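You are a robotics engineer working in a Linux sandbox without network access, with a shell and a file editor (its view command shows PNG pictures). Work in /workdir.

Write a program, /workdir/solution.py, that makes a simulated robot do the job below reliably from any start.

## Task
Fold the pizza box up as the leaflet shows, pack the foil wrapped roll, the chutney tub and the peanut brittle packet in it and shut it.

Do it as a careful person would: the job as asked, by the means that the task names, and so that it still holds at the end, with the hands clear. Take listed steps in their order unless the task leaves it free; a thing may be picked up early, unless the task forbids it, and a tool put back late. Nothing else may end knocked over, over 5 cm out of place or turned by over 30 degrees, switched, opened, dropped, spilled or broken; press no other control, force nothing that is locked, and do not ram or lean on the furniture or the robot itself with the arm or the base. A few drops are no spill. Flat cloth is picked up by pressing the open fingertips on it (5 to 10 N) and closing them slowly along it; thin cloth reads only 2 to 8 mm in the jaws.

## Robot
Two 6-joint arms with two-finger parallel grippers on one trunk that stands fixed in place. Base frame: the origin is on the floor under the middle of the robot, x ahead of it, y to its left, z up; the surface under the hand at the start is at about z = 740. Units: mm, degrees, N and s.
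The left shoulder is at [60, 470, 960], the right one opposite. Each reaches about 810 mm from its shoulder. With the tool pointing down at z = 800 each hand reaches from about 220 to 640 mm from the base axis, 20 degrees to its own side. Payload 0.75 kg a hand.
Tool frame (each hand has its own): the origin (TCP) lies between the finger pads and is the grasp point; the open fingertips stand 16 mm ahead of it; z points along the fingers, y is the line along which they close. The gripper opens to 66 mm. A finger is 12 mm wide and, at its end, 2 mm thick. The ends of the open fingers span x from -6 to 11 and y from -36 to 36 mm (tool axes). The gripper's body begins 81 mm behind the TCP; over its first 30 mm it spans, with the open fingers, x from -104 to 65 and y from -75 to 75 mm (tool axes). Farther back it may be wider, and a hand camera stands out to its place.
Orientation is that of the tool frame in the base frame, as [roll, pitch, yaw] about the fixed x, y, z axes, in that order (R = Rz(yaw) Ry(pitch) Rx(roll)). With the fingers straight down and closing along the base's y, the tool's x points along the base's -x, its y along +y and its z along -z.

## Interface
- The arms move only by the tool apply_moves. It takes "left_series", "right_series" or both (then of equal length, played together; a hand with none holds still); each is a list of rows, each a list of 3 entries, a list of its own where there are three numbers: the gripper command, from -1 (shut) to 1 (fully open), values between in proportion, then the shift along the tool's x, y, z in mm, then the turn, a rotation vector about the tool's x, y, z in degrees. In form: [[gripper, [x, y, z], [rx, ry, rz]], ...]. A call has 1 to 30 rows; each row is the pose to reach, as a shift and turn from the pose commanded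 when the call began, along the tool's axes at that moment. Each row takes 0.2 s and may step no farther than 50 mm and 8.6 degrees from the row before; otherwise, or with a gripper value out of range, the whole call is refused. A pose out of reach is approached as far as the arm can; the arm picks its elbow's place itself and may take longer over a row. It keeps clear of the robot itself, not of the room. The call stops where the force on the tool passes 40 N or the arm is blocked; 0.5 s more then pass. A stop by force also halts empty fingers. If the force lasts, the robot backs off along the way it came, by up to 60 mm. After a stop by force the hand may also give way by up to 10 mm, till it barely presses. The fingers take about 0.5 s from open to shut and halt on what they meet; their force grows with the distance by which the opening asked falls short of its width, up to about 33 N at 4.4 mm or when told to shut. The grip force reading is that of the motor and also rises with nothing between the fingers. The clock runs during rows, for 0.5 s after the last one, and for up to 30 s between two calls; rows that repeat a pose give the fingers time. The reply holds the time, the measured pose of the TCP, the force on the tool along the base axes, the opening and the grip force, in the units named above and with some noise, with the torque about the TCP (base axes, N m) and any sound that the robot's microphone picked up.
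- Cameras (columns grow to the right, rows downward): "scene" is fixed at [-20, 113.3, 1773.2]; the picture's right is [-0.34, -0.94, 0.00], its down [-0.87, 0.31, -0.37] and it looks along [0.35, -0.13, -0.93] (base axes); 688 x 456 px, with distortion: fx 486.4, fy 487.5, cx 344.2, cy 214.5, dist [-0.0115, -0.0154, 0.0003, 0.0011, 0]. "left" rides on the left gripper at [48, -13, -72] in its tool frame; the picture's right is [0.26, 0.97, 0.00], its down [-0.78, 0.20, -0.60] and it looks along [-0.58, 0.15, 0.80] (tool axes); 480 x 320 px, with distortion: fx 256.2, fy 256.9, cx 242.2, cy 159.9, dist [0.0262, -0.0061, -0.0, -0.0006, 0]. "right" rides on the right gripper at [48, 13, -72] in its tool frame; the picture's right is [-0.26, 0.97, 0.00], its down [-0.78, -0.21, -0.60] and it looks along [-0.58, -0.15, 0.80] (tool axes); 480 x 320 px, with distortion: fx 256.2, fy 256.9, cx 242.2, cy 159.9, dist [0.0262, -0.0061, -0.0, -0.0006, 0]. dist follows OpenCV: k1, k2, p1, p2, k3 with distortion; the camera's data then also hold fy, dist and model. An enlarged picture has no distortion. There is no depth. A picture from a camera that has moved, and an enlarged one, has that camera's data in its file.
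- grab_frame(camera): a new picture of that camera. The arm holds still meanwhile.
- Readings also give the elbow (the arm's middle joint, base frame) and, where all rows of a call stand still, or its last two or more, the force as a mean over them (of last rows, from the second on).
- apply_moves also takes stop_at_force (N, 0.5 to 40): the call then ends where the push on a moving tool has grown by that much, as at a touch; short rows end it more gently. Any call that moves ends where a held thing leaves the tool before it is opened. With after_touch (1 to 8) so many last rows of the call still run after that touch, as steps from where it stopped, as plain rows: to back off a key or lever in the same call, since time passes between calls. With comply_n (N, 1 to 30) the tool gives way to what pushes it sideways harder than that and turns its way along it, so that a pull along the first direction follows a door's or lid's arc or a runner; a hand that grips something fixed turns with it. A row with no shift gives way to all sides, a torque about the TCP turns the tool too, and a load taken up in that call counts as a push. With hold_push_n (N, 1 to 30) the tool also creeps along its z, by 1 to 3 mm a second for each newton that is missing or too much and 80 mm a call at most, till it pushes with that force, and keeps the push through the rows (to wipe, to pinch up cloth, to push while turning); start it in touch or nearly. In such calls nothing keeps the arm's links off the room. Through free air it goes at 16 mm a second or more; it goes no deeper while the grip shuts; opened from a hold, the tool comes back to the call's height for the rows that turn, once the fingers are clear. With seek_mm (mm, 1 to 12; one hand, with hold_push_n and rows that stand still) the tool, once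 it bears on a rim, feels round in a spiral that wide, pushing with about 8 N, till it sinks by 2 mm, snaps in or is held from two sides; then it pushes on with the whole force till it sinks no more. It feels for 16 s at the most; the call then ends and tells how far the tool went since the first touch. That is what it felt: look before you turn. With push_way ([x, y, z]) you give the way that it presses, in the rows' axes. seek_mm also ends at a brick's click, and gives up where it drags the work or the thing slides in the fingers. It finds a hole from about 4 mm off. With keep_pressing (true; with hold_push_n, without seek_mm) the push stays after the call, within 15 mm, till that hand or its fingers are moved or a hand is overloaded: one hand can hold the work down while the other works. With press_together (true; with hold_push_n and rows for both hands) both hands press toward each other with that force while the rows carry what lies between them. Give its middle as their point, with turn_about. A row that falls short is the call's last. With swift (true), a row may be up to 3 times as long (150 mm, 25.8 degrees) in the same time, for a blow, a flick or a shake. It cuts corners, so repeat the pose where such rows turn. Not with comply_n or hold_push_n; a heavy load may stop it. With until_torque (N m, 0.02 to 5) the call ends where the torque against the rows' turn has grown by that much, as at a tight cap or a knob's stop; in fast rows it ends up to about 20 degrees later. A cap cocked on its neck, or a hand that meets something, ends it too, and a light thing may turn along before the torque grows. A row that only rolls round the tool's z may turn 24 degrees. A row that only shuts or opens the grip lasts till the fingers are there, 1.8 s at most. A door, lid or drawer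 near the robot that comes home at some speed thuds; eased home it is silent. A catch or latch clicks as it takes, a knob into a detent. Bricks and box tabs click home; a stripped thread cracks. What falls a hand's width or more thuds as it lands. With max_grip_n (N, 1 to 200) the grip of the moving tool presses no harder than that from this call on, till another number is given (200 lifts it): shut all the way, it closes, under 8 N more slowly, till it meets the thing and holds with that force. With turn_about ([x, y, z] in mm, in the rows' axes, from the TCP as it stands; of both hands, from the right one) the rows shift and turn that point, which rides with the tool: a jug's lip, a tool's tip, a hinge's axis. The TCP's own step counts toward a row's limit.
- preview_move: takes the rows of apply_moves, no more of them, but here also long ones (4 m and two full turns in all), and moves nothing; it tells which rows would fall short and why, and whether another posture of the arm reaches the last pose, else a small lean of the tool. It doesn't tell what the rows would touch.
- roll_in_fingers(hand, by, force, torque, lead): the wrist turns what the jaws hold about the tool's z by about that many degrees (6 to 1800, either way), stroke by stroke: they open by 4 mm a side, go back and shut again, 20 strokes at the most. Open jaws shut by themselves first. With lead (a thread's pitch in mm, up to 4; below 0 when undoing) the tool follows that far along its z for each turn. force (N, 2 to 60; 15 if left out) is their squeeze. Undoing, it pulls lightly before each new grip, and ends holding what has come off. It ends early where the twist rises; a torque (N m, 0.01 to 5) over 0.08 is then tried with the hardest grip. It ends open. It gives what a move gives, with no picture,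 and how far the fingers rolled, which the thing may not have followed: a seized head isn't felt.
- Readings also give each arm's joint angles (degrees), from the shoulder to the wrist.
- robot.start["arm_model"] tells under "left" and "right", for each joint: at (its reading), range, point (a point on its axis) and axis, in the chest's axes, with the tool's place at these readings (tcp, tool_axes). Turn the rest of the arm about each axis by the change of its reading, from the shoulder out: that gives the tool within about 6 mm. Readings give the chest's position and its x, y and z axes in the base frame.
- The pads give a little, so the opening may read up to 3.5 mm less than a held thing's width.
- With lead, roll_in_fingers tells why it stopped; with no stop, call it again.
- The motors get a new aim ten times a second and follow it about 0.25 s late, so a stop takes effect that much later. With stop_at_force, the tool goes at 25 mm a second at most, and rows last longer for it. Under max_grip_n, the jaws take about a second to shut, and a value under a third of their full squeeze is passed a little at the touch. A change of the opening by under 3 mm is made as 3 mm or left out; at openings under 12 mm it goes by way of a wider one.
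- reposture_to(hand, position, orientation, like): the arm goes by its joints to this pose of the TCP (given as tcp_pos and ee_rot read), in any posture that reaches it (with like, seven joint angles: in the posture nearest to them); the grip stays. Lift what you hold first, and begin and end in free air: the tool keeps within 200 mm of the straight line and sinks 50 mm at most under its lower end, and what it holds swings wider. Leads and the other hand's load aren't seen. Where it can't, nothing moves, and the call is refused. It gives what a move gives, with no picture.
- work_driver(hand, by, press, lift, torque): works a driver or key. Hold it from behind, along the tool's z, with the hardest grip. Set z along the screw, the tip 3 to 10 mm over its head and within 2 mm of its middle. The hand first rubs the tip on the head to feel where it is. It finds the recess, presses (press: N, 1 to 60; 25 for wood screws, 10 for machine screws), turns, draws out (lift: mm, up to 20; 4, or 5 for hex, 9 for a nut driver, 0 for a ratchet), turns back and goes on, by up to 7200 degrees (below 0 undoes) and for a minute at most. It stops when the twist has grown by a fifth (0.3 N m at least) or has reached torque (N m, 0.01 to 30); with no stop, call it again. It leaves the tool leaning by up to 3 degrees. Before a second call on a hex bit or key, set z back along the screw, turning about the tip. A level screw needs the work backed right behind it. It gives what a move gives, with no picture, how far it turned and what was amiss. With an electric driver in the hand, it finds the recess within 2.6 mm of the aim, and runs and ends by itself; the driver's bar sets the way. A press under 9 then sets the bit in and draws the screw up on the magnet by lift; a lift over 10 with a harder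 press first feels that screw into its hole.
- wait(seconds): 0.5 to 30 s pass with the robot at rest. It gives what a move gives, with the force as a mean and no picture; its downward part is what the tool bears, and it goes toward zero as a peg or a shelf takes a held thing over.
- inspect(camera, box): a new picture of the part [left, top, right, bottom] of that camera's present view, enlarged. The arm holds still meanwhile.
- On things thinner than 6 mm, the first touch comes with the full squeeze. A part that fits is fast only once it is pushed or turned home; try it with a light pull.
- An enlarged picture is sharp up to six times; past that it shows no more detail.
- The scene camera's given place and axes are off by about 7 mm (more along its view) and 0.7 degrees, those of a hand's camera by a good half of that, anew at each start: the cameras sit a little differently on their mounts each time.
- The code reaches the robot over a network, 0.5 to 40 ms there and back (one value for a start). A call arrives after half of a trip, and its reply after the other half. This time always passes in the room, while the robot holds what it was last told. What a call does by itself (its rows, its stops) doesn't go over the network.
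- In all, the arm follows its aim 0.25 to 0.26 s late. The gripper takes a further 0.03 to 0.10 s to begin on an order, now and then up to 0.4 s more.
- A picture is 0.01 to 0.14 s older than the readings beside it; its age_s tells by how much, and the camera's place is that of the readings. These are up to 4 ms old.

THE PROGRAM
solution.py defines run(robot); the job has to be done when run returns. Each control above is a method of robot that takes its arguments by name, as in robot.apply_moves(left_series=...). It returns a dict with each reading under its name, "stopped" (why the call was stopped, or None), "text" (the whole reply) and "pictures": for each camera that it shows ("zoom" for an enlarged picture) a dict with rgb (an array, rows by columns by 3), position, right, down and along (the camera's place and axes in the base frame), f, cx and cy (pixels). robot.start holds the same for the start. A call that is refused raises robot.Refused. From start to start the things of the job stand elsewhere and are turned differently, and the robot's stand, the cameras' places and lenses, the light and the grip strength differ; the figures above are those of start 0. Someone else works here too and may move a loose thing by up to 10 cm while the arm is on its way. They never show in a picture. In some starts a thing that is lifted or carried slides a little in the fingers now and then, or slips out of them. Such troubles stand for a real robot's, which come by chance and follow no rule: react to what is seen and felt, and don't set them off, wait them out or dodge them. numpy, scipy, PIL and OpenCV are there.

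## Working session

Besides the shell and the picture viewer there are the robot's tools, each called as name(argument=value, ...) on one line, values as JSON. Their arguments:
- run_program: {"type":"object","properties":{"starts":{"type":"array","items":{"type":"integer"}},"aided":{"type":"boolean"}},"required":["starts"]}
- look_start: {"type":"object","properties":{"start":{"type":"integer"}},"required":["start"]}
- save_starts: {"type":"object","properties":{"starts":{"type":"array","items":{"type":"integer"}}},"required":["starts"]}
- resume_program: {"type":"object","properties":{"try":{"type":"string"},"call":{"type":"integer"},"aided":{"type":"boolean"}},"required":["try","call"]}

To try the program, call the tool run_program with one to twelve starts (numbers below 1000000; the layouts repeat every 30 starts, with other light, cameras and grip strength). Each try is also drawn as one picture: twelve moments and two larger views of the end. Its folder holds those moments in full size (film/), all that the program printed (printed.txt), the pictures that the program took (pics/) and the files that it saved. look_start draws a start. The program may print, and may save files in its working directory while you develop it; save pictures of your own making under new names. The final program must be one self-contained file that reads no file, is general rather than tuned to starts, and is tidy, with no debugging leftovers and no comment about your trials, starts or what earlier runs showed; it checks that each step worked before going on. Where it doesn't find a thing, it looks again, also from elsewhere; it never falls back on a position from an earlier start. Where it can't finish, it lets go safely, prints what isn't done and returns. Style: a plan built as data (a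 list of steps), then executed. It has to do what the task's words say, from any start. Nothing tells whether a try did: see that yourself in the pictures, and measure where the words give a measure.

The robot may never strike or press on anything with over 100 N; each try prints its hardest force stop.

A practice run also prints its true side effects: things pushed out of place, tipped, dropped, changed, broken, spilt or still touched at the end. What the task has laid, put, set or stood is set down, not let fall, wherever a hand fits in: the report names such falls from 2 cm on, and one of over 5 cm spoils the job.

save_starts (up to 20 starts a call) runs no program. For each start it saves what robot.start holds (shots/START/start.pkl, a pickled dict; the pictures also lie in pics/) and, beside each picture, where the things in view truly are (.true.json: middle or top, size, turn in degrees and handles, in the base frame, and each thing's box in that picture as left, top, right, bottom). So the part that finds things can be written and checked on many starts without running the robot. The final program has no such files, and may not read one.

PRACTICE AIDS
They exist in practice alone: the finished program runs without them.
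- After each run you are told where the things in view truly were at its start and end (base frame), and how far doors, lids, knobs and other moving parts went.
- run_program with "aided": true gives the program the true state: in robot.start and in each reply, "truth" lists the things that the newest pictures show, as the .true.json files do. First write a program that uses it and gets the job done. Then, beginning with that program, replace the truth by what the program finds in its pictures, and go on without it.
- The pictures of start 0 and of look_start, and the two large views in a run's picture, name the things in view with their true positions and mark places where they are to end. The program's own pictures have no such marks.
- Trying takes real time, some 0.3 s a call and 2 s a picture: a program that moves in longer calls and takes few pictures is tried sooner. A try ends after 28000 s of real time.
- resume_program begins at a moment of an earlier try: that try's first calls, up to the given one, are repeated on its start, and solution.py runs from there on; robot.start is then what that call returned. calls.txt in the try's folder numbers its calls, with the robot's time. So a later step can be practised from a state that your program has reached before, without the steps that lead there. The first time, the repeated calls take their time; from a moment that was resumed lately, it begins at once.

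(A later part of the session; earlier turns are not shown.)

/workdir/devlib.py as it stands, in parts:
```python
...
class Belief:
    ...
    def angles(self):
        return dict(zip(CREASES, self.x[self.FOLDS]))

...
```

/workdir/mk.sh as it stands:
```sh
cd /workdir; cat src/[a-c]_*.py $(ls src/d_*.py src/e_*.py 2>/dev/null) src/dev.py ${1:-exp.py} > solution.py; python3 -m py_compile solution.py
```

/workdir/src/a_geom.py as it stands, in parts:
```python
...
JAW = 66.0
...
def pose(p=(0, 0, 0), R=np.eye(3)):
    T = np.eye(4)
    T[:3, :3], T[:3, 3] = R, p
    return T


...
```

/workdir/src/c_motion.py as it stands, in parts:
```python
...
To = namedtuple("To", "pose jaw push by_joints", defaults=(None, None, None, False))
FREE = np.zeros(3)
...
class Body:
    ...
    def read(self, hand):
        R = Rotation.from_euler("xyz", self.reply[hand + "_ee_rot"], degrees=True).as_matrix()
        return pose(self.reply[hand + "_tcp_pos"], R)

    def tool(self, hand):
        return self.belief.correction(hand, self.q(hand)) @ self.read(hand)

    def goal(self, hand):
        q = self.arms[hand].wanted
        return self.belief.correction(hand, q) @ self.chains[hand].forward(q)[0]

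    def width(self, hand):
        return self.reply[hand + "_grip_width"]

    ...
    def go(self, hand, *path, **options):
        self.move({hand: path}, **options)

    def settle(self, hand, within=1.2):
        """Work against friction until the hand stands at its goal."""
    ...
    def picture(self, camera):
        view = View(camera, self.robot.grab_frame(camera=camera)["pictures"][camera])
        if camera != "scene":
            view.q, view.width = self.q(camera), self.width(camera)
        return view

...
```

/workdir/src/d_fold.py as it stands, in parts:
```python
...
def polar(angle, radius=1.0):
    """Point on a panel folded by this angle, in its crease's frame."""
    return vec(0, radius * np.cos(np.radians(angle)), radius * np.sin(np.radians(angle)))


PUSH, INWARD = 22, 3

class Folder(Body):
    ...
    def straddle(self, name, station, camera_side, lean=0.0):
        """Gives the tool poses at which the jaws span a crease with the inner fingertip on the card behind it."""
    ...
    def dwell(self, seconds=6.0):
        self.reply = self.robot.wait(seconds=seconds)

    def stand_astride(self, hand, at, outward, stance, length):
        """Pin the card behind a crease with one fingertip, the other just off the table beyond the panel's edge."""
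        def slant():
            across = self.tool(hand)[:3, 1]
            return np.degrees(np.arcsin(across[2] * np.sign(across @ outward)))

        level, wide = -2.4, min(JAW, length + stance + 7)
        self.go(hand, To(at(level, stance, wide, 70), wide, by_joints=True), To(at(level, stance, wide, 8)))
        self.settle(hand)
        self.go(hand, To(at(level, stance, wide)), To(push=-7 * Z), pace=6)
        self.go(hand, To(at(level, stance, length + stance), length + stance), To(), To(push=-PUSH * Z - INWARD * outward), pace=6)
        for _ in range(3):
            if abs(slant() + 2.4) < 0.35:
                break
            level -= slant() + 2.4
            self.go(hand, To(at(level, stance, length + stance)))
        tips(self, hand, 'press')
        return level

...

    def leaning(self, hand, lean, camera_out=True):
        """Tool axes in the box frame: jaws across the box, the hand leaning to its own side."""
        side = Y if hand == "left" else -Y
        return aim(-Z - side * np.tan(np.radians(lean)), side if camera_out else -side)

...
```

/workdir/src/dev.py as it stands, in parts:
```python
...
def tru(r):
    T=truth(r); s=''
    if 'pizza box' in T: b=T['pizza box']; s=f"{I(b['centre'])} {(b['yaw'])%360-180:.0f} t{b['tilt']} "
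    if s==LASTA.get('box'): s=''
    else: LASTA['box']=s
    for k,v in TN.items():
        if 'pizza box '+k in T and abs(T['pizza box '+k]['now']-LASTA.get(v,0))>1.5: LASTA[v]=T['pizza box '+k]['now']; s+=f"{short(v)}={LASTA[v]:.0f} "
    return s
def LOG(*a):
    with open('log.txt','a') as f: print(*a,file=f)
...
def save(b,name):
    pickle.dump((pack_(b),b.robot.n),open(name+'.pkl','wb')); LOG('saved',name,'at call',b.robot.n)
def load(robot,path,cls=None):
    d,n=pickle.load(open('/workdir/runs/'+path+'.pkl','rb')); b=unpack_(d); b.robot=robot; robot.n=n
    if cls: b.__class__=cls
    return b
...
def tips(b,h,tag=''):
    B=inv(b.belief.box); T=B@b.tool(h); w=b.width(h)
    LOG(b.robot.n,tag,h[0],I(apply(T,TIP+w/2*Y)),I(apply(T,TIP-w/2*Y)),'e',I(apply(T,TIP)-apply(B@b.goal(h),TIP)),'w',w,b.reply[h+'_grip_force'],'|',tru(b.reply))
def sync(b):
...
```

```bash
cd /workdir && cat src/b_vision.py; ls runs/027_start28 start0 start0/pics shots/28 shots/28/pics
```

```text
# ---------------------------------------------------------------- pictures

def sample(image, uv):
    return map_coordinates(image, uv.T[::-1], order=1, mode="nearest")


class View:
    """One picture with its camera's data. Edge points are kept undistorted, about the picture's centre."""

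    def __init__(self, camera, picture):
        self.camera, self.rgb, self.f = camera, picture["rgb"], picture["f"]
        self.K = np.array([[self.f, 0, picture["cx"]], [0, picture.get("fy", self.f), picture["cy"]], [0, 0, 1.0]])
        self.dist = np.array(picture.get("dist", np.zeros(5)), float)
        axes = np.c_[picture["right"], picture["down"], picture["along"]]
        self.given = pose(picture["position"], Rotation.from_matrix(axes).as_matrix())
        self.smooth = cv2.GaussianBlur(self.rgb.astype(np.float32), (0, 0), 0.7)
        self.warmth = (self.smooth[..., 0] - self.smooth[..., 2]) / (self.smooth.sum(2) + 20)
        self.q = self.width = None

    def ideal(self, uv):
        if not len(uv):
            return np.zeros((0, 2))
        return cv2.undistortPoints(np.asarray(uv, float).reshape(-1, 1, 2), self.K, self.dist).reshape(-1, 2) * self.f

    def pixels(self, in_camera):
        points = np.asarray(in_camera, float).reshape(-1, 1, 3)
        return cv2.projectPoints(points, np.zeros(3), np.zeros(3), self.K, self.dist)[0].reshape(-1, 2)

    def card_outline(self):
        """Points where brown card borders on the blue table, with outward normals."""
        red, warmth = self.smooth[..., 0], self.warmth
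        tint = red - self.smooth[..., 2]
        found = []
        for across, (a, b) in enumerate(((tint[:-1], tint[1:]), (tint[:, :-1], tint[:, 1:]))):
            v, u = np.nonzero(a * b < 0)
            t = a[v, u] / (a[v, u] - b[v, u])
            found.append(np.c_[u + t * across, v + t * (1 - across)])
        uv = np.vstack(found)
        gy, gx = np.gradient(cv2.GaussianBlur(np.clip(warmth, -0.12, 0.12), (0, 0), 1.2))
        n = -np.c_[sample(gx, uv), sample(gy, uv)]
        n /= np.linalg.norm(n, axis=1)[:, None] + 1e-9
        brown = (warmth > 0.1) & (warmth < 0.3)
        card_red = np.median(red[brown]) if brown.any() else 255
        good = (np.maximum(sample(warmth, uv - 2 * n), sample(warmth, uv - 3.5 * n)) > 0.085)
        good &= np.minimum(sample(warmth, uv + 2 * n), sample(warmth, uv + 3.5 * n)) < -0.07
        good &= (sample(warmth, uv - 5 * n) < 0.33) & (sample(red, uv - 5 * n) > 0.45 * card_red)
        return self.ideal(uv[good]), n[good]

    def dark_outline(self):
        """Points where something black borders on anything lighter, with outward normals."""
        light = self.smooth.sum(2) + 20
        level = np.log(light)
        v, u = np.nonzero(cv2.Canny(np.clip((level - 3) * 60, 0, 255).astype(np.uint8), 25, 60, L2gradient=True))
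        gy, gx = np.gradient(level)
        uv, n = np.c_[u, v].astype(float), np.c_[gx[v, u], gy[v, u]]
        n /= np.linalg.norm(n, axis=1)[:, None] + 1e-9
        dark, bright = sample(light, uv - 4 * n), sample(light, uv + 4 * n)
        good = (bright > 1.6 * dark) & (dark < 0.5 * np.percentile(light, 85))
        uv, n, half = uv[good], n[good], (dark + bright)[good] / 2
        for _ in range(3):
            slope = np.maximum(sample(light, uv + n / 2) - sample(light, uv - n / 2), 1)
            uv = uv + n * np.clip((half - sample(light, uv)) / slope, -1, 1)[:, None]
        return self.ideal(uv), n


def project_edges(points, tangents, f):
    """Ideal pixels and picture normals of edge points given in the camera's frame."""
    xy = points[:, :2] / np.maximum(points[:, 2:], 1)
    way = tangents[:, :2] - xy * tangents[:, 2:]
    way /= np.linalg.norm(way, axis=1)[:, None] + 1e-9
    return xy * f, np.c_[way[:, 1], -way[:, 0]]


def finger_edges(width):
    """Points and tangents along the outline of both fingertips, tool frame."""
    points, tangents = [], []
    for s in (1, -1):
        y = width / 2 + 0.1
        for a, b in (((7.2, y + 2.86, 16), (13.5, y + 14.9, -14)), ((-1.5, y, 16), (6.5, y, 16)),
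                     ((-2.3, y, 16), (-14.5, y + 3.5, -19))):
            a, b = vec(*a) * (1, s, 1), vec(*b) * (1, s, 1)
            points += [a + t * (b - a) for t in np.linspace(0.08, 0.92, 25)]
            tangents += [b - a] * 25
    return np.array(points), np.array(tangents)


def placed_edges(poses, which=slice(None)):
    T = np.array(list(poses.values()))[EDGE_OWNERS[which]]
    points = np.einsum("nij,nj->ni", T[:, :3, :3], EDGE_POINTS[which]) + T[:, :3, 3]
    return points, np.einsum("nij,nj->ni", T[:, :3, :3], EDGE_TANGENTS[which])


def silhouette(view, poses):
    """Edge points on the box's outer outline: indices, ideal pixels, outward normals. Poses: camera frame."""
    points, tangents = placed_edges(poses)
    xy, n = project_edges(points, tangents, view.f)
    border = 80
    origin = view.K[:2, 2] + border
    mask = np.zeros([2 * (size + 2 * border) for size in view.rgb.shape[:2]], np.uint8)

    def corners(name, outline, heights):
        P = apply(poses[name], [(x, y, z) for z in heights for x, y in outline])
        return ((P[:, :2] / np.maximum(P[:, 2:], 10) * view.f + origin) * 32).clip(-1e7, 1e7).astype(np.int32)

    for name, panel in PANELS.items():
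        if name == "inner":
            for z in (0, CARD / 2, CARD):
                cv2.fillPoly(mask, [corners(name, panel[3], [z])], 1, shift=4)
        else:
            cv2.fillConvexPoly(mask, cv2.convexHull(corners(name, panel[3], (0, CARD))), 1, shift=4)
        for slot in SLOTS if name == "floor" else ():
            cv2.fillConvexPoly(mask, corners(name, slot, [CARD / 2]), 0, shift=4)

    def bare(p):
        u, v = np.round((p + origin) * 2).clip(-1, 1e6).astype(int).T
        inside = (u >= 0) & (v >= 0) & (u < mask.shape[1]) & (v < mask.shape[0])
        return inside & (mask[v * inside, u * inside] == 0)

    ahead, behind = bare(xy + n), bare(xy - n)
    which = np.nonzero((ahead != behind) & (points[:, 2] > 15))[0]
    return which, xy[which], np.where(ahead[:, None], n, -n)[which]


def pair(xy, n, other_xy, other_n, radius):
    """For each edge point the nearest like-facing other one, and whether it is near enough."""
    weight = 2 * radius + 3
    far, nearest = cKDTree(np.c_[other_xy, weight * other_n]).query(np.c_[xy, weight * n])
    return nearest, far < 2.5 * radius + 3


def pixel_slopes(points, n, f):
    """How far an edge moves along its normal for each mm that its point moves in the camera's frame."""
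    return np.c_[n, -(n * points[:, :2]).sum(1) / points[:, 2]] * f / points[:, 2:]


class Belief:
    """Joint estimate, with covariance, of the arms' and cameras' errors, the box's pose and its crease angles."""
    JOINTS = {"left": slice(0, 6), "right": slice(6, 12)}
    FOOT = {"left": slice(12, 18), "right": slice(18, 24)}
    MOUNT = {"left": slice(24, 30), "right": slice(30, 36), "scene": slice(36, 42)}
    BOX = slice(42, 48)
    FOLDS = slice(48, 48 + len(CREASES))
    JITTER = slice(FOLDS.stop, FOLDS.stop + 6)

    def __init__(self, chains):
        self.chains = chains
        self.x = np.zeros(self.JITTER.stop)
        joints, foot = [1.0, 1.0, 1.2, 2.5, 2.5, 2.5], [1.5] * 3 + [0.003] * 3
        mount, scene = [3, 3, 4] + [0.005] * 3, [6, 6, 12] + [0.012] * 3
        spread = joints * 2 + foot * 2 + mount * 2 + scene + [1] * 6 + [0.1] * len(CREASES) + [1] * 6
        self.P = np.diag(np.square(spread))

    def reset(self, part, value, spread):
        """Forget what is known about a part of the state and start it anew."""
        self.x[part] = value
        self.P[part, :] = 0
        self.P[:, part] = 0
        self.P[part, part] = np.diag(np.square(np.broadcast_to(spread, self.x[part].shape)))

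    def loosen(self, shift, turn):
        """The box may have slid on the table."""
        self.P[self.BOX, self.BOX] += np.diag(np.square([shift, shift, 0.1, 0.001, 0.001, np.radians(turn)]))

    def expect(self, crease, angle, spread):
        i = self.FOLDS.start + CREASES.index(crease)
        self.reset(slice(i, i + 1), angle, spread)

    @property
    def box(self):
        b = self.x[self.BOX]
        return pose(b[:3], rodrigues([b[3], b[4], 0]) @ rodrigues(b[5] * Z))

    @property
    def angles(self):
        return dict(zip(CREASES, self.x[self.FOLDS]))

    def doubt(self, crease):
        i = self.FOLDS.start + CREASES.index(crease)
        return np.sqrt(self.P[i, i])

    def foot(self, hand):
        shoulder = pose(self.chains[hand].points[1])
        return shoulder @ nudge(self.x[self.FOOT[hand]]) @ inv(shoulder)

    def correction(self, hand, q):
        """Turns a pose as read at joint readings q into the true one."""
        chain = self.chains[hand]
        return self.foot(hand) @ chain.forward(q + self.x[self.JOINTS[hand]])[0] @ inv(chain.forward(q)[0])

    def joints_for(self, hand, goal, q):
        """Joint readings near q at which the tool truly stands at the goal, or None."""
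        offsets = self.x[self.JOINTS[hand]]
        true = self.chains[hand].solve(inv(self.foot(hand)) @ goal, q + offsets)
        return None if true is None else true - offsets

    def eye(self, view):
        """True pose of the camera that took a picture."""
        T = view.given @ nudge(self.x[self.MOUNT[view.camera]]) @ nudge(self.x[self.JITTER])
        return T if view.camera == "scene" else self.correction(view.camera, view.q) @ T

    def eye_slopes(self, view):
        """Shift and turn of the camera, in its own axes, for each entry of the state."""
        G = np.zeros((6, len(self.x)))
        G[:, self.MOUNT[view.camera]] = G[:, self.JITTER] = np.eye(6)
        if view.camera != "scene":
            T = self.eye(view)
            _, points, axes = self.chains[view.camera].forward(view.q)
            back = np.kron(np.eye(2), T[:3, :3].T)
            G[:, self.JOINTS[view.camera]] = back @ np.radians(np.c_[np.cross(axes, T[:3, 3] - points), axes]).T
            lever = np.cross(np.eye(3), T[:3, 3] - points[1]).T
            G[:, self.FOOT[view.camera]] = back @ np.block([[np.eye(3), lever], [np.zeros((3, 3)), np.eye(3)]])
        return G

    def refine(self, measure, radii):
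        """Robust Gauss-Newton update; measure(radius) gives misses (px), their slopes and their noise."""
        x0, prior, H = self.x.copy(), inv(self.P), None
        for radius in radii:
            miss, J, noise = measure(radius)
            if len(miss) < 12:
                self.x = x0
                return np.zeros(0)
            w = 1 / (1 + (2 * miss / radius) ** 2) / np.maximum(noise, 2 * radius) ** 2
            H = J.T @ (J * w[:, None]) + prior
            self.x = self.x - np.linalg.solve(H, J.T @ (w * miss) + prior @ (self.x - x0))
        self.P = inv(H)
        return miss

    def see_fingers(self, view, tool):
        """Learn how a hand's camera sits on its mount from its own fingertips. `tool` is the pose as read."""
        seen, facing = view.dark_outline()
        if len(seen) < 50:
            return 0.0
        points, tangents = finger_edges(view.width)
        middles = np.c_[np.full(len(points), 2), np.sign(points[:, 1]) * (view.width / 2 + 3), np.zeros(len(points))]

        def measure(radius):
            T = inv(view.given @ nudge(self.x[self.MOUNT[view.camera]])) @ tool
            P = apply(T, points)
            xy, n = project_edges(P, tangents @ T[:3, :3].T, view.f)
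            n *= np.sign(((xy - project_edges(apply(T, middles), P, view.f)[0]) * n).sum(1))[:, None]
            nearest, good = pair(xy, n, seen, facing, radius)
            slopes = pixel_slopes(P, n, view.f)
            J = np.zeros((len(P), len(self.x)))
            J[:, self.MOUNT[view.camera]] = -np.c_[slopes, np.cross(P, slopes)]
            return ((xy - seen[nearest]) * n).sum(1)[good], J[good], 3.0

        return np.sum(np.abs(self.refine(measure, (25, 15, 10, 6, 4, 2, 1.5, 1.5))) < 0.8) / len(points)

    def see_box(self, view, reach):
        """Fit the box to a picture, searching `reach` mm wide. Gives the share of the outline that fits."""
        seen, facing = view.card_outline()
        if len(seen) < 30:
            return 0.0
        self.reset(self.JITTER, 0, [0.01] * 3 + [1e-5] * 3 if view.camera == "scene" else [0.5] * 3 + [0.003] * 3)
        scale = view.f / np.linalg.norm(self.eye(view)[:3, 3] - self.box[:3, 3])
        G = self.eye_slopes(view)

        def measure(radius):
            world = inv(self.eye(view))
            box = world @ self.box
            poses = {name: box @ T for name, T in panel_poses(self.angles).items()}
            which, xy, n = silhouette(view, poses)
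            if len(which) < 12:
                return [], None, None
            nearest, good = pair(seen, facing, xy, n, radius)
            which, xy, n = which[nearest[good]], xy[nearest[good]], n[nearest[good]]
            P = placed_edges(poses, which)[0]
            slopes = pixel_slopes(P, n, view.f)
            J = -np.c_[slopes, np.cross(P, slopes)] @ G
            J[:, self.BOX] = np.c_[slopes @ world[:3, :3], np.cross(P - box[:3, 3], slopes) @ world[:3, :3]]
            for i, crease in enumerate(CREASES):
                _, point, axis, _ = PANELS[crease]
                swing = np.cross(poses[crease][:3, :3] @ axis, P - apply(poses[crease], (*point, CARD / 2)))
                J[:, self.FOLDS.start + i] = np.radians((swing * slopes).sum(1)) * CARRIED[EDGE_OWNERS[which], i]
            return ((xy - seen[good]) * n).sum(1), J, 3.0 * max(1, scale)

        radii = [r for r in reach * scale * 0.7 ** np.arange(14) if r > 1.5] + [1.5] * 3
        miss = self.refine(measure, radii)
        return np.sum(np.abs(miss) < max(1.2, scale)) / len(seen)

runs/027_start28:
calls.pkl
calls.txt
ears.pkl
film
film.png
log.txt
pics
printed.txt
sides.pkl
solution.py

shots/28:
pics
start.pkl

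shots/28/pics:
000_left.json
000_left.png
000_left.true.json
000_right.json
000_right.png
000_right.true.json
000_scene.json
000_scene.png
000_scene.true.json

start0:
pics

start0/pics:
000_left.json
000_left.png
000_right.json
000_right.png
000_scene.json
000_scene.png
```

View /workdir/start0/pics/000_scene.png

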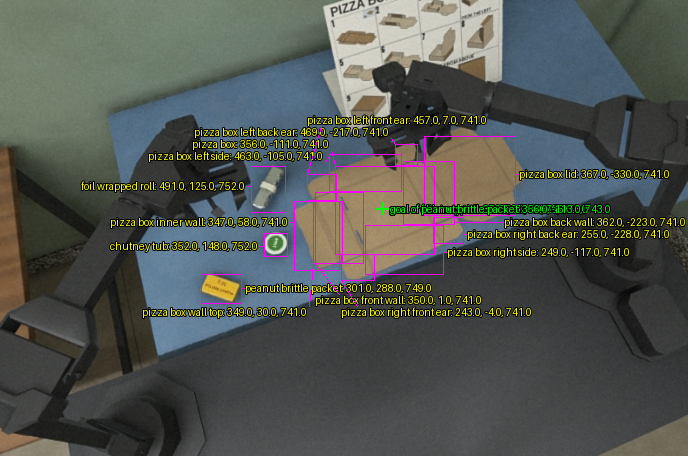

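```bash
cd /workdir && cut -c1-150 runs/032_start28/log.txt | head -130; sed -n '/def press_over/,/def fold_ear/p' runs/027_start28/solution.py | head -50
```

```text
near side
26 press r -133,0,-2 -74,1,1 e -1,1,-2 w 59.6 0.0 | 367,-96,741 3 t0 
27 grip r -131,0,-1 -74,1,1 e -1,1,-2 w 57.3 9.1 | 
28 15 r -129,1,16 -74,1,2 e -1,1,-1 w 56.5 5.8 | ns=20 
29 held r -128,1,16 -74,1,2 e -1,1,-1 w 56.5 5.9 | 
30 back r -135,2,-1 -72,2,1 e 0,2,-2 w 63.2 0.1 | 369,-96,741 3 t0 ns=6 
31 grip r -130,1,-1 -74,1,2 e 0,1,-1 w 56.5 7.2 | 368,-96,741 3 t0 
32 26 r -123,1,26 -74,2,2 e 0,2,-1 w 54.4 7.5 | ns=38 
33 held r -122,1,26 -73,2,2 e 0,2,-1 w 54.4 7.6 | 
34 back r -135,2,-1 -71,2,2 e 1,2,-1 w 63.8 0.1 | 371,-95,742 3 t0 ns=19 
36 36 r -124,2,19 -75,3,2 e -1,3,-2 w 52.1 0.2 | 369,-94,741 3 t0 ns=36 
37 61 r -116,2,30 -76,3,3 e -3,3,-1 w 49.1 6.3 | ns=52 
38 95 r -113,4,30 -74,5,3 e -8,5,5 w 47.7 10.4 | 372,-93,741 3 t0 
39 120 r -104,8,34 -69,9,3 e -9,8,11 w 47.2 8.3 | 376,-90,741 3 t0 ns=58 
STOP 40 stopped in row 1 (right hand): the force on the tool passed its limit at 40 N (the readings are from after the stop); the commanded pose is no
near wing
51 press r -120,-235,0 -61,-235,2 e 0,0,-1 w 58.4 0.1 | 386,-85,742 3 t0 ns=28 
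52 grip r -116,-235,-1 -61,-235,2 e 1,0,-1 w 55.2 5.6 | 
53 15 r -113,-235,16 -61,-235,2 e 1,0,-1 w 53.1 0.0 | 
54 held r -112,-235,16 -61,-235,2 e 1,0,-1 w 52.9 0.0 | 
55 back r -121,-234,-1 -58,-235,2 e 3,0,-1 w 62.6 0.1 | 388,-84,742 3 t0 
56 grip r -117,-235,-1 -62,-235,2 e 0,0,-1 w 54.6 2.0 | 386,-85,742 3 t0 
57 26 r -107,-235,25 -62,-235,3 e 1,0,-1 w 49.8 0.1 | nw=7 
58 held r -107,-235,25 -62,-235,3 e 1,0,-1 w 49.8 0.0 | 
59 back r -120,-234,-1 -58,-235,2 e 3,0,-1 w 62.4 0.0 | 388,-85,742 3 t0 
61 44 r -109,-234,20 -62,-234,3 e 0,1,-1 w 50.4 3.6 | 387,-85,742 3 t0 nw=35 
62 72 r -97,-235,28 -62,-235,3 e 0,0,0 w 43.0 0.1 | 389,-85,742 3 t0 nw=13 
63 95 r -86,-236,20 -63,-236,3 e 0,-1,-1 w 29.2 0.1 | 390,-85,742 4 t0 
64 120 r -74,-237,17 -61,-237,4 e 1,-2,0 w 18.9 0.0 | 390,-84,742 4 t0 
66 over r -60,-238,3 -60,-238,3 e 4,-3,-2 w 0.0 14.8 | 391,-84,742 4 t0 
69 off r -102,-237,82 -62,-237,75 e -1,-2,-3 w 40.3 0.2 | 392,-82,742 4 t0 nw=11 
far side
75 press r 74,-43,2 133,-43,-1 e 1,-3,-1 w 59.0 0.0 | 391,-83,741 4 t0 
76 grip r 74,-43,1 131,-43,-1 e 1,-3,-1 w 56.9 8.6 | 
77 15 r 74,-43,2 128,-43,16 e 1,-3,-1 w 56.1 6.4 | 390,-83,741 4 t0 fs=20 
78 held r 74,-43,2 128,-43,16 e 0,-3,-1 w 56.1 5.9 | 
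79 back r 74,-43,2 136,-43,-1 e 1,-3,-1 w 62.6 0.0 | fs=6 
80 grip r 76,-43,2 131,-43,-1 e 2,-3,-1 w 55.4 4.3 | 391,-83,741 4 t0 
81 26 r 75,-44,2 124,-44,26 e 2,-4,-1 w 54.6 1.9 | fs=32 
82 held r 75,-44,2 123,-44,25 e 1,-4,-1 w 53.1 0.0 | 390,-83,741 4 t0 fs=10 
83 back r 73,-43,1 136,-43,-1 e 1,-3,-1 w 63.6 0.1 | 389,-84,741 4 t0 
85 36 r 74,-44,2 124,-44,20 e 1,-4,-1 w 52.9 5.8 | 390,-83,741 4 t0 fs=35 
86 62 r 75,-45,3 115,-45,31 e 2,-5,0 w 49.1 3.2 | 387,-84,741 3 t0 fs=49 
87 95 r 73,-46,3 111,-46,30 e 7,-6,5 w 46.8 8.4 | 382,-85,741 3 t0 
88 120 r 73,-46,3 107,-46,35 e 12,-6,11 w 46.8 8.9 | fs=55 
90 over r 73,-46,3 106,-46,36 e 14,-6,14 w 46.4 22.5 | 
93 off r 74,-45,78 113,-45,86 e 2,-5,1 w 39.9 0.1 | 379,-85,741 4 t0 fs=25 
far wing
103 press r 59,-234,2 117,-234,-1 e -2,1,-1 w 58.8 0.0 | 379,-85,742 3 t0 
104 grip r 60,-234,2 116,-234,0 e -2,1,-1 w 55.9 4.4 | 378,-85,742 3 t0 
105 15 r 59,-234,2 112,-235,15 e -3,0,-1 w 54.6 5.5 | fw=22 
106 held r 59,-234,2 112,-235,16 e -3,0,-1 w 54.4 5.4 | 
107 back r 56,-234,2 119,-234,-1 e -5,1,-1 w 62.6 0.1 | 375,-85,742 3 t0 fw=8 
108 grip r 59,-234,2 113,-234,-1 e -3,1,-1 w 54.6 0.0 | 376,-85,742 3 t0 
109 26 r 59,-235,3 104,-235,24 e -4,0,-1 w 49.1 0.1 | 
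110 held r 59,-235,3 103,-235,24 e -4,0,-1 w 48.9 0.1 | 
111 back r 57,-234,2 120,-234,-1 e -4,1,-1 w 63.0 0.1 | 375,-85,742 3 t0 
113 44 r 60,-234,2 107,-234,18 e -2,1,-1 w 49.1 2.8 | 376,-85,742 3 t0 fw=33 
114 72 r 63,-234,3 98,-234,29 e 1,1,0 w 43.5 0.1 | 374,-85,742 2 t0 fw=12 
115 95 r 64,-234,3 87,-234,20 e 1,1,-1 w 28.6 0.1 | 
116 120 r 64,-234,4 75,-234,15 e 1,1,-1 w 16.2 0.0 | 
118 over r 64,-234,3 64,-234,3 e 0,1,-2 w 0.0 0.0 | 374,-84,742 2 t0 
121 off r 62,-235,81 101,-235,88 e 1,0,3 w 39.9 0.1 | 373,-84,742 2 t0 
flap
126 press r 1,-286,2 1,-345,-1 e 1,-2,-1 w 59.4 1.5 | 373,-85,742 2 t0 
127 grip r 1,-285,2 1,-345,-1 e 1,-2,-1 w 59.2 9.0 | 
128 15 r 1,-285,2 1,-341,17 e 1,-2,0 w 57.5 8.4 | flap=25 
129 held r 1,-285,2 1,-341,17 e 1,-2,0 w 57.5 8.0 | 373,-84,742 2 t0 
130 back r 2,-284,2 3,-346,-1 e 2,0,-1 w 62.4 0.0 | 373,-83,742 2 t0 flap=10 
131 grip r 2,-284,2 2,-343,-1 e 2,-1,-1 w 58.2 8.8 | 373,-84,742 2 t0 
132 26 r 3,-286,3 2,-333,25 e 2,-1,-1 w 52.1 2.9 | 373,-83,742 2 t0 flap=49 
133 held r 3,-286,3 2,-333,26 e 2,-1,-1 w 51.9 3.1 | 
134 back r 4,-284,2 4,-347,-1 e 4,0,-1 w 62.4 0.0 | 373,-81,742 2 t0 flap=25 
136 44 r 3,-286,2 3,-332,19 e 3,0,-1 w 49.4 0.1 | 373,-82,742 2 t0 flap=49 
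137 72 r 4,-288,3 3,-324,28 e 3,-3,0 w 43.3 3.5 | 373,-81,741 2 t0 flap=66 
138 95 r 5,-289,3 4,-320,25 e 5,-7,2 w 37.6 7.7 | 373,-72,742 2 t0 flap=57 
139 120 r 6,-288,3 6,-314,30 e 6,-9,6 w 37.4 7.6 | 374,-70,742 2 t0 flap=67 
STOP 141 stopped (right hand): the force on the tool passed its limit at 40 N (the readings are from after the stop); the commanded pose is now the me
141 over r 11,-282,14 10,-299,33 e 10,-4,18 w 25.0 10.4 | 374,-62,742 3 t0 flap=76 
144 off r 10,-294,94 10,-333,102 e 10,-10,17 w 39.9 0.0 | 374,-67,741 3 t0 flap=37 
saved flat at call 145
    def press_over(self, hand, name, station, length, end, R):
        """Fold a raised panel well past upright with one finger and let the crease set. R: box frame."""
        F = self.crease(name)
        R = F[:3, :3].T @ self.belief.box[:3, :3] @ R
        outer, start = np.sign(R[1, 1]), self.belief.angles[name]

        def at(angle, out=0.0, up=0.0):
            edge, jaw = on_arc(angle, length, station), np.interp(angle, (50, 90), (JAW, 36))
            tip = on_arc(angle, length - 11, station) if angle > 90 else edge - Z * np.clip(edge[2] - 4, 0, 11)
            return F @ finger(R, tip + on_arc(angle - 90, CARD / 2) + vec(0, out, up), jaw, outer), jaw

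        self.go(hand, To(*at(start, 8, 70), by_joints=True), To(*at(start, 8)))
        tips(self, hand, 'start')
        self.go(hand, *[To(*at(angle)) for angle in np.arange(end, start, -6)[::-1]], pace=8)
        self.dwell()
        tips(self, hand, 'over')
        self.go(hand, *[To(*at(angle)) for angle in np.linspace(end, 80, 5)], To(*at(80, 6, 45)), pace=14)
        tips(self, hand, 'off')

    def fold_ear(self, hand, s):
```

```bash
cd /workdir && cp src/d_fold.py tmp/d_fold_032.py && python3 - <<'E'
s=open('src/d_fold.py').read()
a=s.index('    def stand_astride'); b=s.index('    def leaning')
s=s[:a]+'''    def stand_astride(self, hand, at, outward, stance, span):
        """Pin the card behind a crease with one fingertip, the other just off the table beyond the panel's edge."""
        def slant():
            across = self.tool(hand)[:3, 1]
            return np.degrees(np.arcsin(across[2] * np.sign(across @ outward)))

        level, wide = LEVEL, min(JAW, span + 7)
        self.go(hand, To(at(level, stance, wide, 70), wide, by_joints=True), To(at(level, stance, wide, 8)))
        self.settle(hand)
        self.go(hand, To(at(level, stance, wide)), To(push=-7 * Z), pace=6)
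        self.go(hand, To(at(level, stance, span), span), To(), To(push=-PUSH * Z - INWARD * outward), pace=6)
        for _ in range(3):
            if abs(slant() - LEVEL) < 0.35:
                break
            level -= slant() - LEVEL
            self.go(hand, To(at(level, stance, span)))
        return level

    def lever(self, hand, name, station, length, camera_side, lean=0.0):
        """One stroke at a panel: grip its edge against the pinning fingertip and tilt the hand. Each stroke leaves
        the edge higher; once the edge can slide on the finger, the jaws close and crease the panel past upright."""
        rest = max(0.0, self.belief.angles[name])
        stance = min(26.0, JAW - 6 - polar(rest, length)[1])
        at, outward = self.straddle(name, station, camera_side, lean)

        def span(angle, tilt):
            return (polar(angle, length) + stance * Y) @ polar(tilt)

        def carried(tilt):
            rise = np.sin(np.radians(rest - LEVEL)) + stance / length * np.sin(np.radians(tilt - LEVEL))
            return tilt + np.degrees(np.arcsin(min(rise, 0.85)))

        def stage(angle, tilt, squeeze=10.0):
            jaw = span(angle, tilt) + slack
            return To(at(tilt, stance, jaw), np.clip(jaw - squeeze, 0, JAW))

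        slack = 0.0
        level = self.stand_astride(hand, at, outward, stance, span(rest, LEVEL))
        self.go(hand, stage(rest, level), To(), To(), max_grip_n=10)
        tips(self, hand, f'grip {span(rest, LEVEL):.1f}')
        slack = np.clip(self.width(hand) - span(rest, LEVEL), -5, 2)
        top = np.interp(rest, (0, 4, 10), (16, 24, 42))
        tilts = np.linspace(0, top, 6)[1:]
        self.go(hand, *[stage(carried(t), t) for t in tilts], pace=8)
        tips(self, hand, f'{top:.0f}/{carried(top):.0f} {span(carried(top), top) + slack:.1f}')
        if carried(top) - top > 48:
            self.go(hand, stage(top + 75, top), To(at(top, stance, 22), 12), pace=4)
            tips(self, hand, 'mid')
            self.go(hand, To(at(top, stance, 8), 0), To(), pace=4, max_grip_n=15)
            self.dwell()
            tips(self, hand, 'over')
            self.arms[hand].jaw = self.width(hand)
            self.go(hand, To(at(10, stance, 46), 46), pace=8)
        else:
            self.dwell(4)
            tips(self, hand, 'held')
            self.go(hand, stage(carried(top / 2), top / 2), stage(carried(top / 2), top / 2, -6), pace=8)
        self.go(hand, To(push=FREE), To(pose(10 * Z) @ self.goal(hand)), pace=8)
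        self.go(hand, To(pose(65 * Z) @ self.goal(hand)))

'''+s[b:]
s=s.replace('PUSH, INWARD = 22, 3','PUSH, INWARD, LEVEL = 22, 3, -2.4')
open('src/d_fold.py','w').write(s)
E
cat > exp.py <<'E'
def main(robot):
    b=load(robot,'015_start28/cal',Folder); bel=b.belief; h='right'
    b.go('left',To(pose(100*Y)@b.goal('left')))
    def look(): b.picture('scene'); sync(b); LOG('  ->',tru(b.reply))
    look()
    for name,st,L,cs in (('near side',0,50.5,-Y),('near wing',-235,42.6,-Y),('far side',-40,50.5,-Y),('far wing',-235,42.6,-Y),('flap',0,43,-X)):
        LOG(name)
        for i in range(5):
            try: b.lever(h,name,st,L,cs)
            except Trouble as e: b.go(h,To(jaw=66),To(pose(60*Z)@b.goal(h)))
            look()
            if bel.angles[name]>72: break
    save(b,'flat')
E
sh mk.sh
```

```text
(no output)
```

resume_program(try="015_start28", call=21, aided=true)

```text
start 28: the program ran to its end; ended at 479 s after 231 calls; force stops 1, the hardest at 40 N; side effects: none; picture: runs/033_start28/film.png
truly, at the start (base frame, mm): pizza box middle [367.0, -97.0, 741.0], turned -177.0 degrees; foil wrapped roll middle [512.0, 101.0, 752.0], turned -179.0 degrees; pizza box inside top [367.0, -99.0, 743.0], turned -177.0 degrees; chutney tub middle [312.0, 158.0, 752.0], turned 116.0 degrees; peanut brittle packet middle [435.0, 197.0, 749.0], turned -162.0 degrees; pizza box right side middle [260.0, -103.0, 741.0], turned to -0.0 degrees (shut 90.0, open 0.0); pizza box back wall middle [374.0, -209.0, 741.0], turned to -0.0 degrees (shut 90.0, open 0.0); pizza box right back ear middle [267.0, -215.0, 741.0], turned to 0.0 degrees (shut 90.0, open 0.0); pizza box front wall middle [361.0, 15.0, 741.0], turned to -0.0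 degrees (shut 90.0, open 0.0); pizza box left side middle [474.0, -91.0, 741.0], turned to -0.0 degrees (shut 90.0, open 0.0); pizza box right front ear middle [254.0, 9.0, 741.0], turned to -0.0 degrees (shut 90.0, open 0.0); pizza box wall top middle [359.0, 44.0, 741.0], turned to -0.0 degrees (shut 90.0, open 0.0); pizza box left back ear middle [480.0, -202.0, 741.0], turned to 0.0 degrees (shut 90.0, open 0.0); pizza box inner wall middle [357.0, 73.0, 741.0], turned to -0.0 degrees (shut 90.0, open 0.0); pizza box lid middle [380.0, -316.0, 741.0], turned to 0.0 degrees (shut 90.0, open 0.0); pizza box left front ear middle [467.0, 22.0, 741.0], turned to -0.0 degrees (shut 90.0, open 0.0)
truly, at the end (base frame, mm): pizza box middle [411.0, -14.0, 742.0], turned -171.0 degrees; foil wrapped roll middle [553.0, 146.0, 752.0], turned 157.0 degrees; pizza box inside top [411.0, -16.0, 743.0], turned -171.0 degrees; chutney tub middle [306.0, 186.0, 752.0], turned 116.0 degrees; peanut brittle packet middle [434.0, 209.0, 749.0], turned -171.0 degrees; pizza box lid flap middle [457.0, -313.0, 762.0], turned to 86.1 degrees (shut 90.0, open 0.0); pizza box lid middle [445.0, -231.0, 741.0], turned to 0.0 degrees (shut 90.0, open 0.0); pizza box left lid wing middle [524.0, -222.0, 761.0], turned to 81.0 degrees (shut 90.0, open 0.0); pizza box right lid wing middle [363.0, -247.0, 761.0], turned to 73.7 degrees (shut 90.0, open 0.0); pizza box back wall middle [428.0, -125.0, 742.0], turned to -0.0 degrees (shut 90.0, open 0.0); pizza box right back ear middle [340.0, -138.0, 766.0], turned to 0.0 degrees (shut 90.0, open 0.0); pizza box left back ear middle [534.0, -108.0, 742.0], turned to 0.4 degrees (shut 90.0, open 0.0); pizza box inner wall middle [385.0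, 154.0, 742.0], turned to -0.0 degrees (shut 90.0, open 0.0); pizza box wall top middle [390.0, 125.0, 742.0], turned to -0.0 degrees (shut 90.0, open 0.0); pizza box right side middle [323.0, -28.0, 766.0], turned to 71.4 degrees (shut 90.0, open 0.0); pizza box right front ear middle [305.0, 84.0, 766.0], turned to -0.0 degrees (shut 90.0, open 0.0)
truly, parts that move: pizza box right side turns from 90 (shut) to 0 (open) degrees: -0 at the start, -0 to 124.9 on the way, 71.4 at the end; pizza box back wall turns from 90 (shut) to 0 (open) degrees: -0 at the start, -0.2 to 0.2 on the way, -0 at the end; pizza box right back ear turns from 90 (shut) to 0 (open) degrees: 0 at the start, 0 to 0 on the way, 0 at the end; pizza box front wall turns from 90 (shut) to 0 (open) degrees: -0 at the start, -0.1 to 0.6 on the way, -0.1 at the end; pizza box left side turns from 90 (shut) to 0 (open) degrees: -0 at the start, -0 to 0.4 on the way, 0.3 at the end; pizza box right front ear turns from 90 (shut) to 0 (open) degrees: -0 at the start, -0 to -0 on the way, -0 at the end; pizza box wall top turns from 90 (shut) to 0 (open) degrees: -0 at the start, -0 to 0.1 on the way, -0 at the end; pizza box left back ear turns from 90 (shut) to 0 (open) degrees: 0 at the start, 0 to 0.4 on the way, 0.4 at the end
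```

```bash
cd /workdir && cut -c1-130 $(ls -d runs/* | tail -1)/log.txt
```

```text
  -> 367,-97,741 3 t0 
near side
31 grip 59.9 r -130,-3,-1 -70,-3,1 e 2,-3,-2 w 59.6 8.6 | 368,-97,741 3 t0 
32 16/22 59.0 r -127,-2,17 -70,-2,2 e 2,-2,-1 w 58.6 7.9 | ns=22 
33 held r -123,-1,15 -75,-1,2 e 1,-1,-2 w 50.2 0.2 | 371,-96,741 3 t0 ns=5 
  -> 376,-95,741 2 t0 
45 grip 59.8 r -131,-1,-1 -73,-1,1 e 0,-1,-1 w 57.3 8.4 | 376,-94,741 2 t0 
46 28/41 55.3 r -122,-1,26 -77,-1,3 e -3,-1,-1 w 50.2 5.2 | 378,-94,741 2 t0 ns=37 
47 held r -120,0,25 -78,0,3 e -3,0,-2 w 47.7 6.8 | 381,-94,741 2 t0 ns=33 
  -> 385,-92,741 2 t0 ns=15 
55 grip 59.4 r -128,-2,-1 -74,-1,1 e -1,-1,-1 w 54.4 9.2 | 
56 42/69 48.3 r -108,2,33 -74,2,3 e -3,2,0 w 45.1 9.3 | 392,-89,741 2 t0 ns=60 
57 held r -108,2,34 -74,2,3 e -3,2,0 w 45.1 8.9 | 
  -> 395,-88,741 2 t0 ns=32 
70 grip 58.8 r -120,-4,-1 -65,-4,1 e 1,-4,-2 w 54.8 7.6 | 396,-88,741 2 t0 
71 42/95 39.0 r -94,0,28 -67,0,4 e -2,0,0 w 35.9 7.3 | 408,-84,741 2 t0 ns=79 
72 mid r -89,2,28 -63,3,5 e -3,3,7 w 34.0 9.2 | 412,-81,741 2 t0 ns=82 
74 over r -65,-1,5 -63,-1,3 e 3,-1,-2 w 2.7 14.2 | 410,-84,741 3 t0 ns=125 
  -> 413,-84,741 3 t0 ns=72 
near wing
83 grip 59.9 r -122,-234,-1 -62,-234,2 e -2,1,-1 w 59.8 8.6 | 412,-84,742 2 t0 
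84 16/26 58.6 r -118,-234,18 -62,-234,2 e -2,1,-1 w 58.0 7.5 | 413,-84,742 2 t0 nw=26 
85 held r -117,-234,18 -62,-234,2 e -2,1,-1 w 58.0 7.8 | 
  -> 416,-82,742 3 t0 nw=11 
96 grip 59.6 r -119,-236,0 -62,-236,2 e -2,-1,0 w 57.3 9.0 | 
97 42/74 47.3 r -90,-235,28 -61,-236,4 e 1,-1,-2 w 38.0 0.1 | 421,-79,742 5 t0 nw=16 
98 held r -89,-235,29 -60,-236,4 e 2,0,-2 w 38.0 0.1 | 
  -> 423,-77,742 5 t0 
107 grip 59.5 r -117,-235,-1 -63,-235,2 e -2,0,-1 w 54.0 9.9 | 422,-77,742 5 t0 
108 42/80 42.5 r -90,-234,29 -62,-234,4 e -2,1,-1 w 38.0 8.4 | 429,-73,742 7 t0 nw=61 
109 held r -90,-234,29 -61,-234,4 e -2,1,-1 w 37.8 8.1 | 429,-72,742 7 t0 
  -> 431,-71,742 8 t0 nw=32 
121 grip 59.0 r -111,-236,0 -56,-236,2 e -1,-1,-1 w 55.4 7.5 | 
122 42/100 36.4 r -77,-235,26 -54,-235,6 e 1,0,1 w 30.0 9.6 | 441,-67,742 11 t0 nw=78 
123 mid r -72,-234,26 -50,-234,6 e 1,1,6 w 29.0 8.8 | 442,-65,742 11 t0 nw=80 
125 over r -54,-235,5 -52,-235,3 e 3,0,-2 w 2.3 16.7 | 441,-67,742 11 t0 nw=128 
  -> 442,-66,742 11 t0 nw=74 
far side
  -> 
  -> 
  -> 
  -> 
  -> 
far wing
145 grip 59.9 r 61,-235,2 120,-236,-1 e 1,0,-1 w 59.8 8.8 | 442,-67,742 11 t0 
146 17/28 58.3 r 61,-235,3 115,-236,19 e 1,-1,-1 w 56.1 5.6 | fw=28 
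147 held r 62,-236,2 108,-236,16 e -2,-1,-2 w 48.7 0.1 | 441,-67,742 11 t0 fw=9 
  -> 439,-67,742 11 t0 
158 grip 59.7 r 61,-235,1 117,-234,-1 e 0,0,-1 w 55.9 8.0 | 
159 38/65 48.1 r 63,-235,3 93,-235,27 e 0,0,-2 w 38.9 0.0 | 432,-66,742 9 t0 fw=23 
160 held r 62,-235,3 93,-234,26 e -1,0,-3 w 38.4 0.1 | 
  -> 432,-65,742 8 t0 fw=21 
173 grip 59.3 r 62,-235,2 115,-235,-1 e 2,0,-1 w 52.9 8.2 | 
174 42/88 39.3 r 60,-236,4 87,-237,28 e 2,-1,0 w 36.3 8.1 | 422,-65,742 6 t0 fw=65 
175 held r 60,-236,4 86,-237,28 e 2,-1,0 w 36.3 8.1 | 
  -> 415,-68,742 8 t0 fw=35 
186 grip 58.9 r 55,-236,2 106,-236,-1 e -1,-1,-1 w 51.7 8.6 | 
187 42/100 36.2 r 59,-236,3 77,-236,20 e 3,-1,-3 w 25.2 0.1 | 415,-68,742 7 t0 fw=111 
188 mid r 60,-236,4 67,-236,11 e 4,-1,-3 w 10.3 3.2 | fw=134 
190 over r 63,-236,7 66,-236,10 e 10,-1,3 w 3.4 14.3 | 414,-68,742 7 t0 fw=141 
  -> 413,-68,742 7 t0 fw=81 
flap
203 grip 59.9 r 1,-286,2 0,-345,0 e 1,-2,-1 w 58.4 8.7 | 413,-69,742 7 t0 
204 17/28 56.9 r 1,-289,3 0,-341,19 e 0,-5,-1 w 54.4 6.6 | flap=28 
205 held r 1,-295,2 0,-341,17 e 1,-8,-1 w 48.9 6.1 | 413,-69,741 7 t0 flap=26 
  -> 412,-62,742 7 t0 flap=10 
218 grip 59.6 r -2,-283,2 -1,-343,-1 e -2,-1,-1 w 60.1 9.1 | 412,-63,742 7 t0 
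219 42/73 50.7 r -2,-290,4 -2,-320,30 e -2,-4,-3 w 39.5 2.0 | 410,-50,742 7 t0 flap=52 
220 held r -1,-290,4 -2,-319,30 e -2,-3,-3 w 39.3 2.6 | 410,-49,742 7 t0 
  -> 410,-47,742 8 t0 flap=26 
231 grip 59.2 r 0,-278,2 -1,-337,-1 e 0,0,-1 w 58.6 8.7 | 
232 42/98 39.6 r 0,-284,5 -1,-309,27 e 0,-3,0 w 33.6 8.2 | 407,-29,742 8 t0 flap=69 
233 mid r 4,-280,5 3,-304,27 e 4,-5,6 w 33.4 10.4 | 408,-25,742 8 t0 
235 over r 6,-277,6 6,-301,28 e 6,-8,11 w 32.3 13.2 | 408,-22,742 8 t0 flap=71 
STOP 236 stopped in row 2 (right hand): the force on the tool passed its limit at 40 N (the readings are from after the stop); the
  -> 410,-18,742 9 t0 flap=40 
244 grip 57.8 r -1,-276,2 -1,-325,-1 e -1,2,-1 w 48.3 2.0 | flap=51 
245 42/100 37.0 r -1,-278,3 -1,-297,20 e -1,0,-3 w 26.2 0.1 | flap=117 
246 mid r -1,-280,3 -1,-289,11 e -1,-2,-3 w 11.8 1.2 | 410,-19,742 9 t0 flap=144 
248 over r -1,-283,6 -1,-287,10 e -1,-8,2 w 6.3 17.1 | 410,-18,742 9 t0 flap=148 
  -> 411,-14,742 9 t0 flap=86 
saved flat at call 252
```

```bash
cd /workdir && python3 - <<'E'
import json
for n in range(30):
    T={}
    import os
    p=f'shots/{n}/pics/000_scene.true.json'
    if not os.path.exists(p): print(n,'missing'); continue
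    d=json.load(open(p)); d=d['things'] if isinstance(d,dict) else d
    T={o['name']:o for o in d}
    if n==1: print([k for k in T], T.get('foil wrapped roll'))
    def f(k):
        o=T.get(k)
        return '      -       ' if not o else '%4.0f %4.0f %4.0f'%(o['centre'][0],o['centre'][1],(o['yaw']+90)%180-90)
    print(n,f('pizza box'),'| roll',f('foil wrapped roll'),'| tub',f('chutney tub')[:9],'| pk',f('peanut brittle packet'))
E
```

```text
0  356 -111    3 | roll  491  125  -43 | tub  352  148 | pk  301  288   51
['pizza box', 'foil wrapped roll', 'pizza box inside', 'chutney tub', 'peanut brittle packet', 'pizza box right side', 'pizza box front wall', 'pizza box right front ear', 'pizza box wall top', 'pizza box inner wall', 'pizza box left side', 'pizza box back wall', 'pizza box left front ear', 'pizza box right back ear', 'pizza box left back ear', 'pizza box lid'] {'name': 'foil wrapped roll', 'centre': [472.0, 162.0, 752.0], 'size': [115.0, 36.0, 24.0], 'yaw': -88.0, 'tilt': 0, 'foot_top_z': [740.0, 764.0], 'box': [237, 134, 284, 164]}
1  364 -181   -3 | roll  472  162  -88 | tub  500   32 | pk  233   72    2
2  301 -276   -7 | roll  419    8   62 | tub  257    2 | pk  300   86   60
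3  326 -250    3 | roll  435   -7   -7 | tub  355  228 | pk  533  137  -58
4  395  -26   22 | roll  476  176  -24 | tub  561  263 | pk  408  331   56
5  360 -133   23 | roll  238  164   86 | tub  522   68 | pk  430  229   -8
6  445 -153   -9 | roll  532   95   56 | tub  352   74 | pk  390  207  -50
7  381 -192  -30 | roll  437  108  -75 | tub  355  216 | pk  298   75  -32
8  357  -74    8 | roll  578  120    4 | tub  468  161 | pk  299  203  -84
9  277 -153    9 | roll  505    9  -13 | tub  289  113 | pk  394  191   43
10  451 -312   -5 | roll  543   10  -71 | tub  329  -65 | pk  321  198  -89
11  383 -116   -4 | roll  588  205  -19 | tub  416  208 | pk  579  107   -7
12  351 -114  -11 | roll  561  100  -66 | tub  433  130 | pk  314  213  -40
13  279 -183   26 | roll  420  125  -85 | tub  400  248 | pk  286  116   43
14  409 -250   30 | roll  494   48    6 | tub  293  -22 | pk  476  177  -72
15  326 -214   -4 | roll  442  170  -71 | tub  386   30 | pk  248  192  -26
16  300 -158  -11 | roll  477   59   18 | tub  277  141 | pk  492  228  -74
17  390 -135  -27 | roll  609  164    8 | tub  403  207 | pk  313   93  -36
18  249 -238  -10 | roll  535   38  -35 | tub  449  -65 | pk  262   76   89
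19  368 -287  -10 | roll  445    5   -2 | tub  433  195 | pk  304   11  -35
20  410 -189  -10 | roll  364  114  -62 | tub  270  116 | pk  470  147    8
21  455 -211  -30 | roll  615  104  -63 | tub  504   83 | pk  387  126   60
22  350 -183   10 | roll  442  111   55 | tub  325  107 | pk  276  205  -27
23  290 -130    5 | roll  568   60  -70 | tub  457   94 | pk  312  272    1
24  281  -78  -29 | roll  471  251   51 | tub  356  196 | pk  355  297  -48
25  417 -176  -21 | roll  504   83  -51 | tub  408  104 | pk  313  142   40
26  329 -214   20 | roll  396  201  -18 | tub  408  110 | pk  278   49   65
27  355 -112  -25 | roll  389  128    9 | tub  283  153 | pk  356  308  -29
28  367  -97    3 | roll  512  101    1 | tub  312  158 | pk  435  197   18
29  294  -30   31 | roll  474  162  -54 | tub       -   | pk  353  382   36
```

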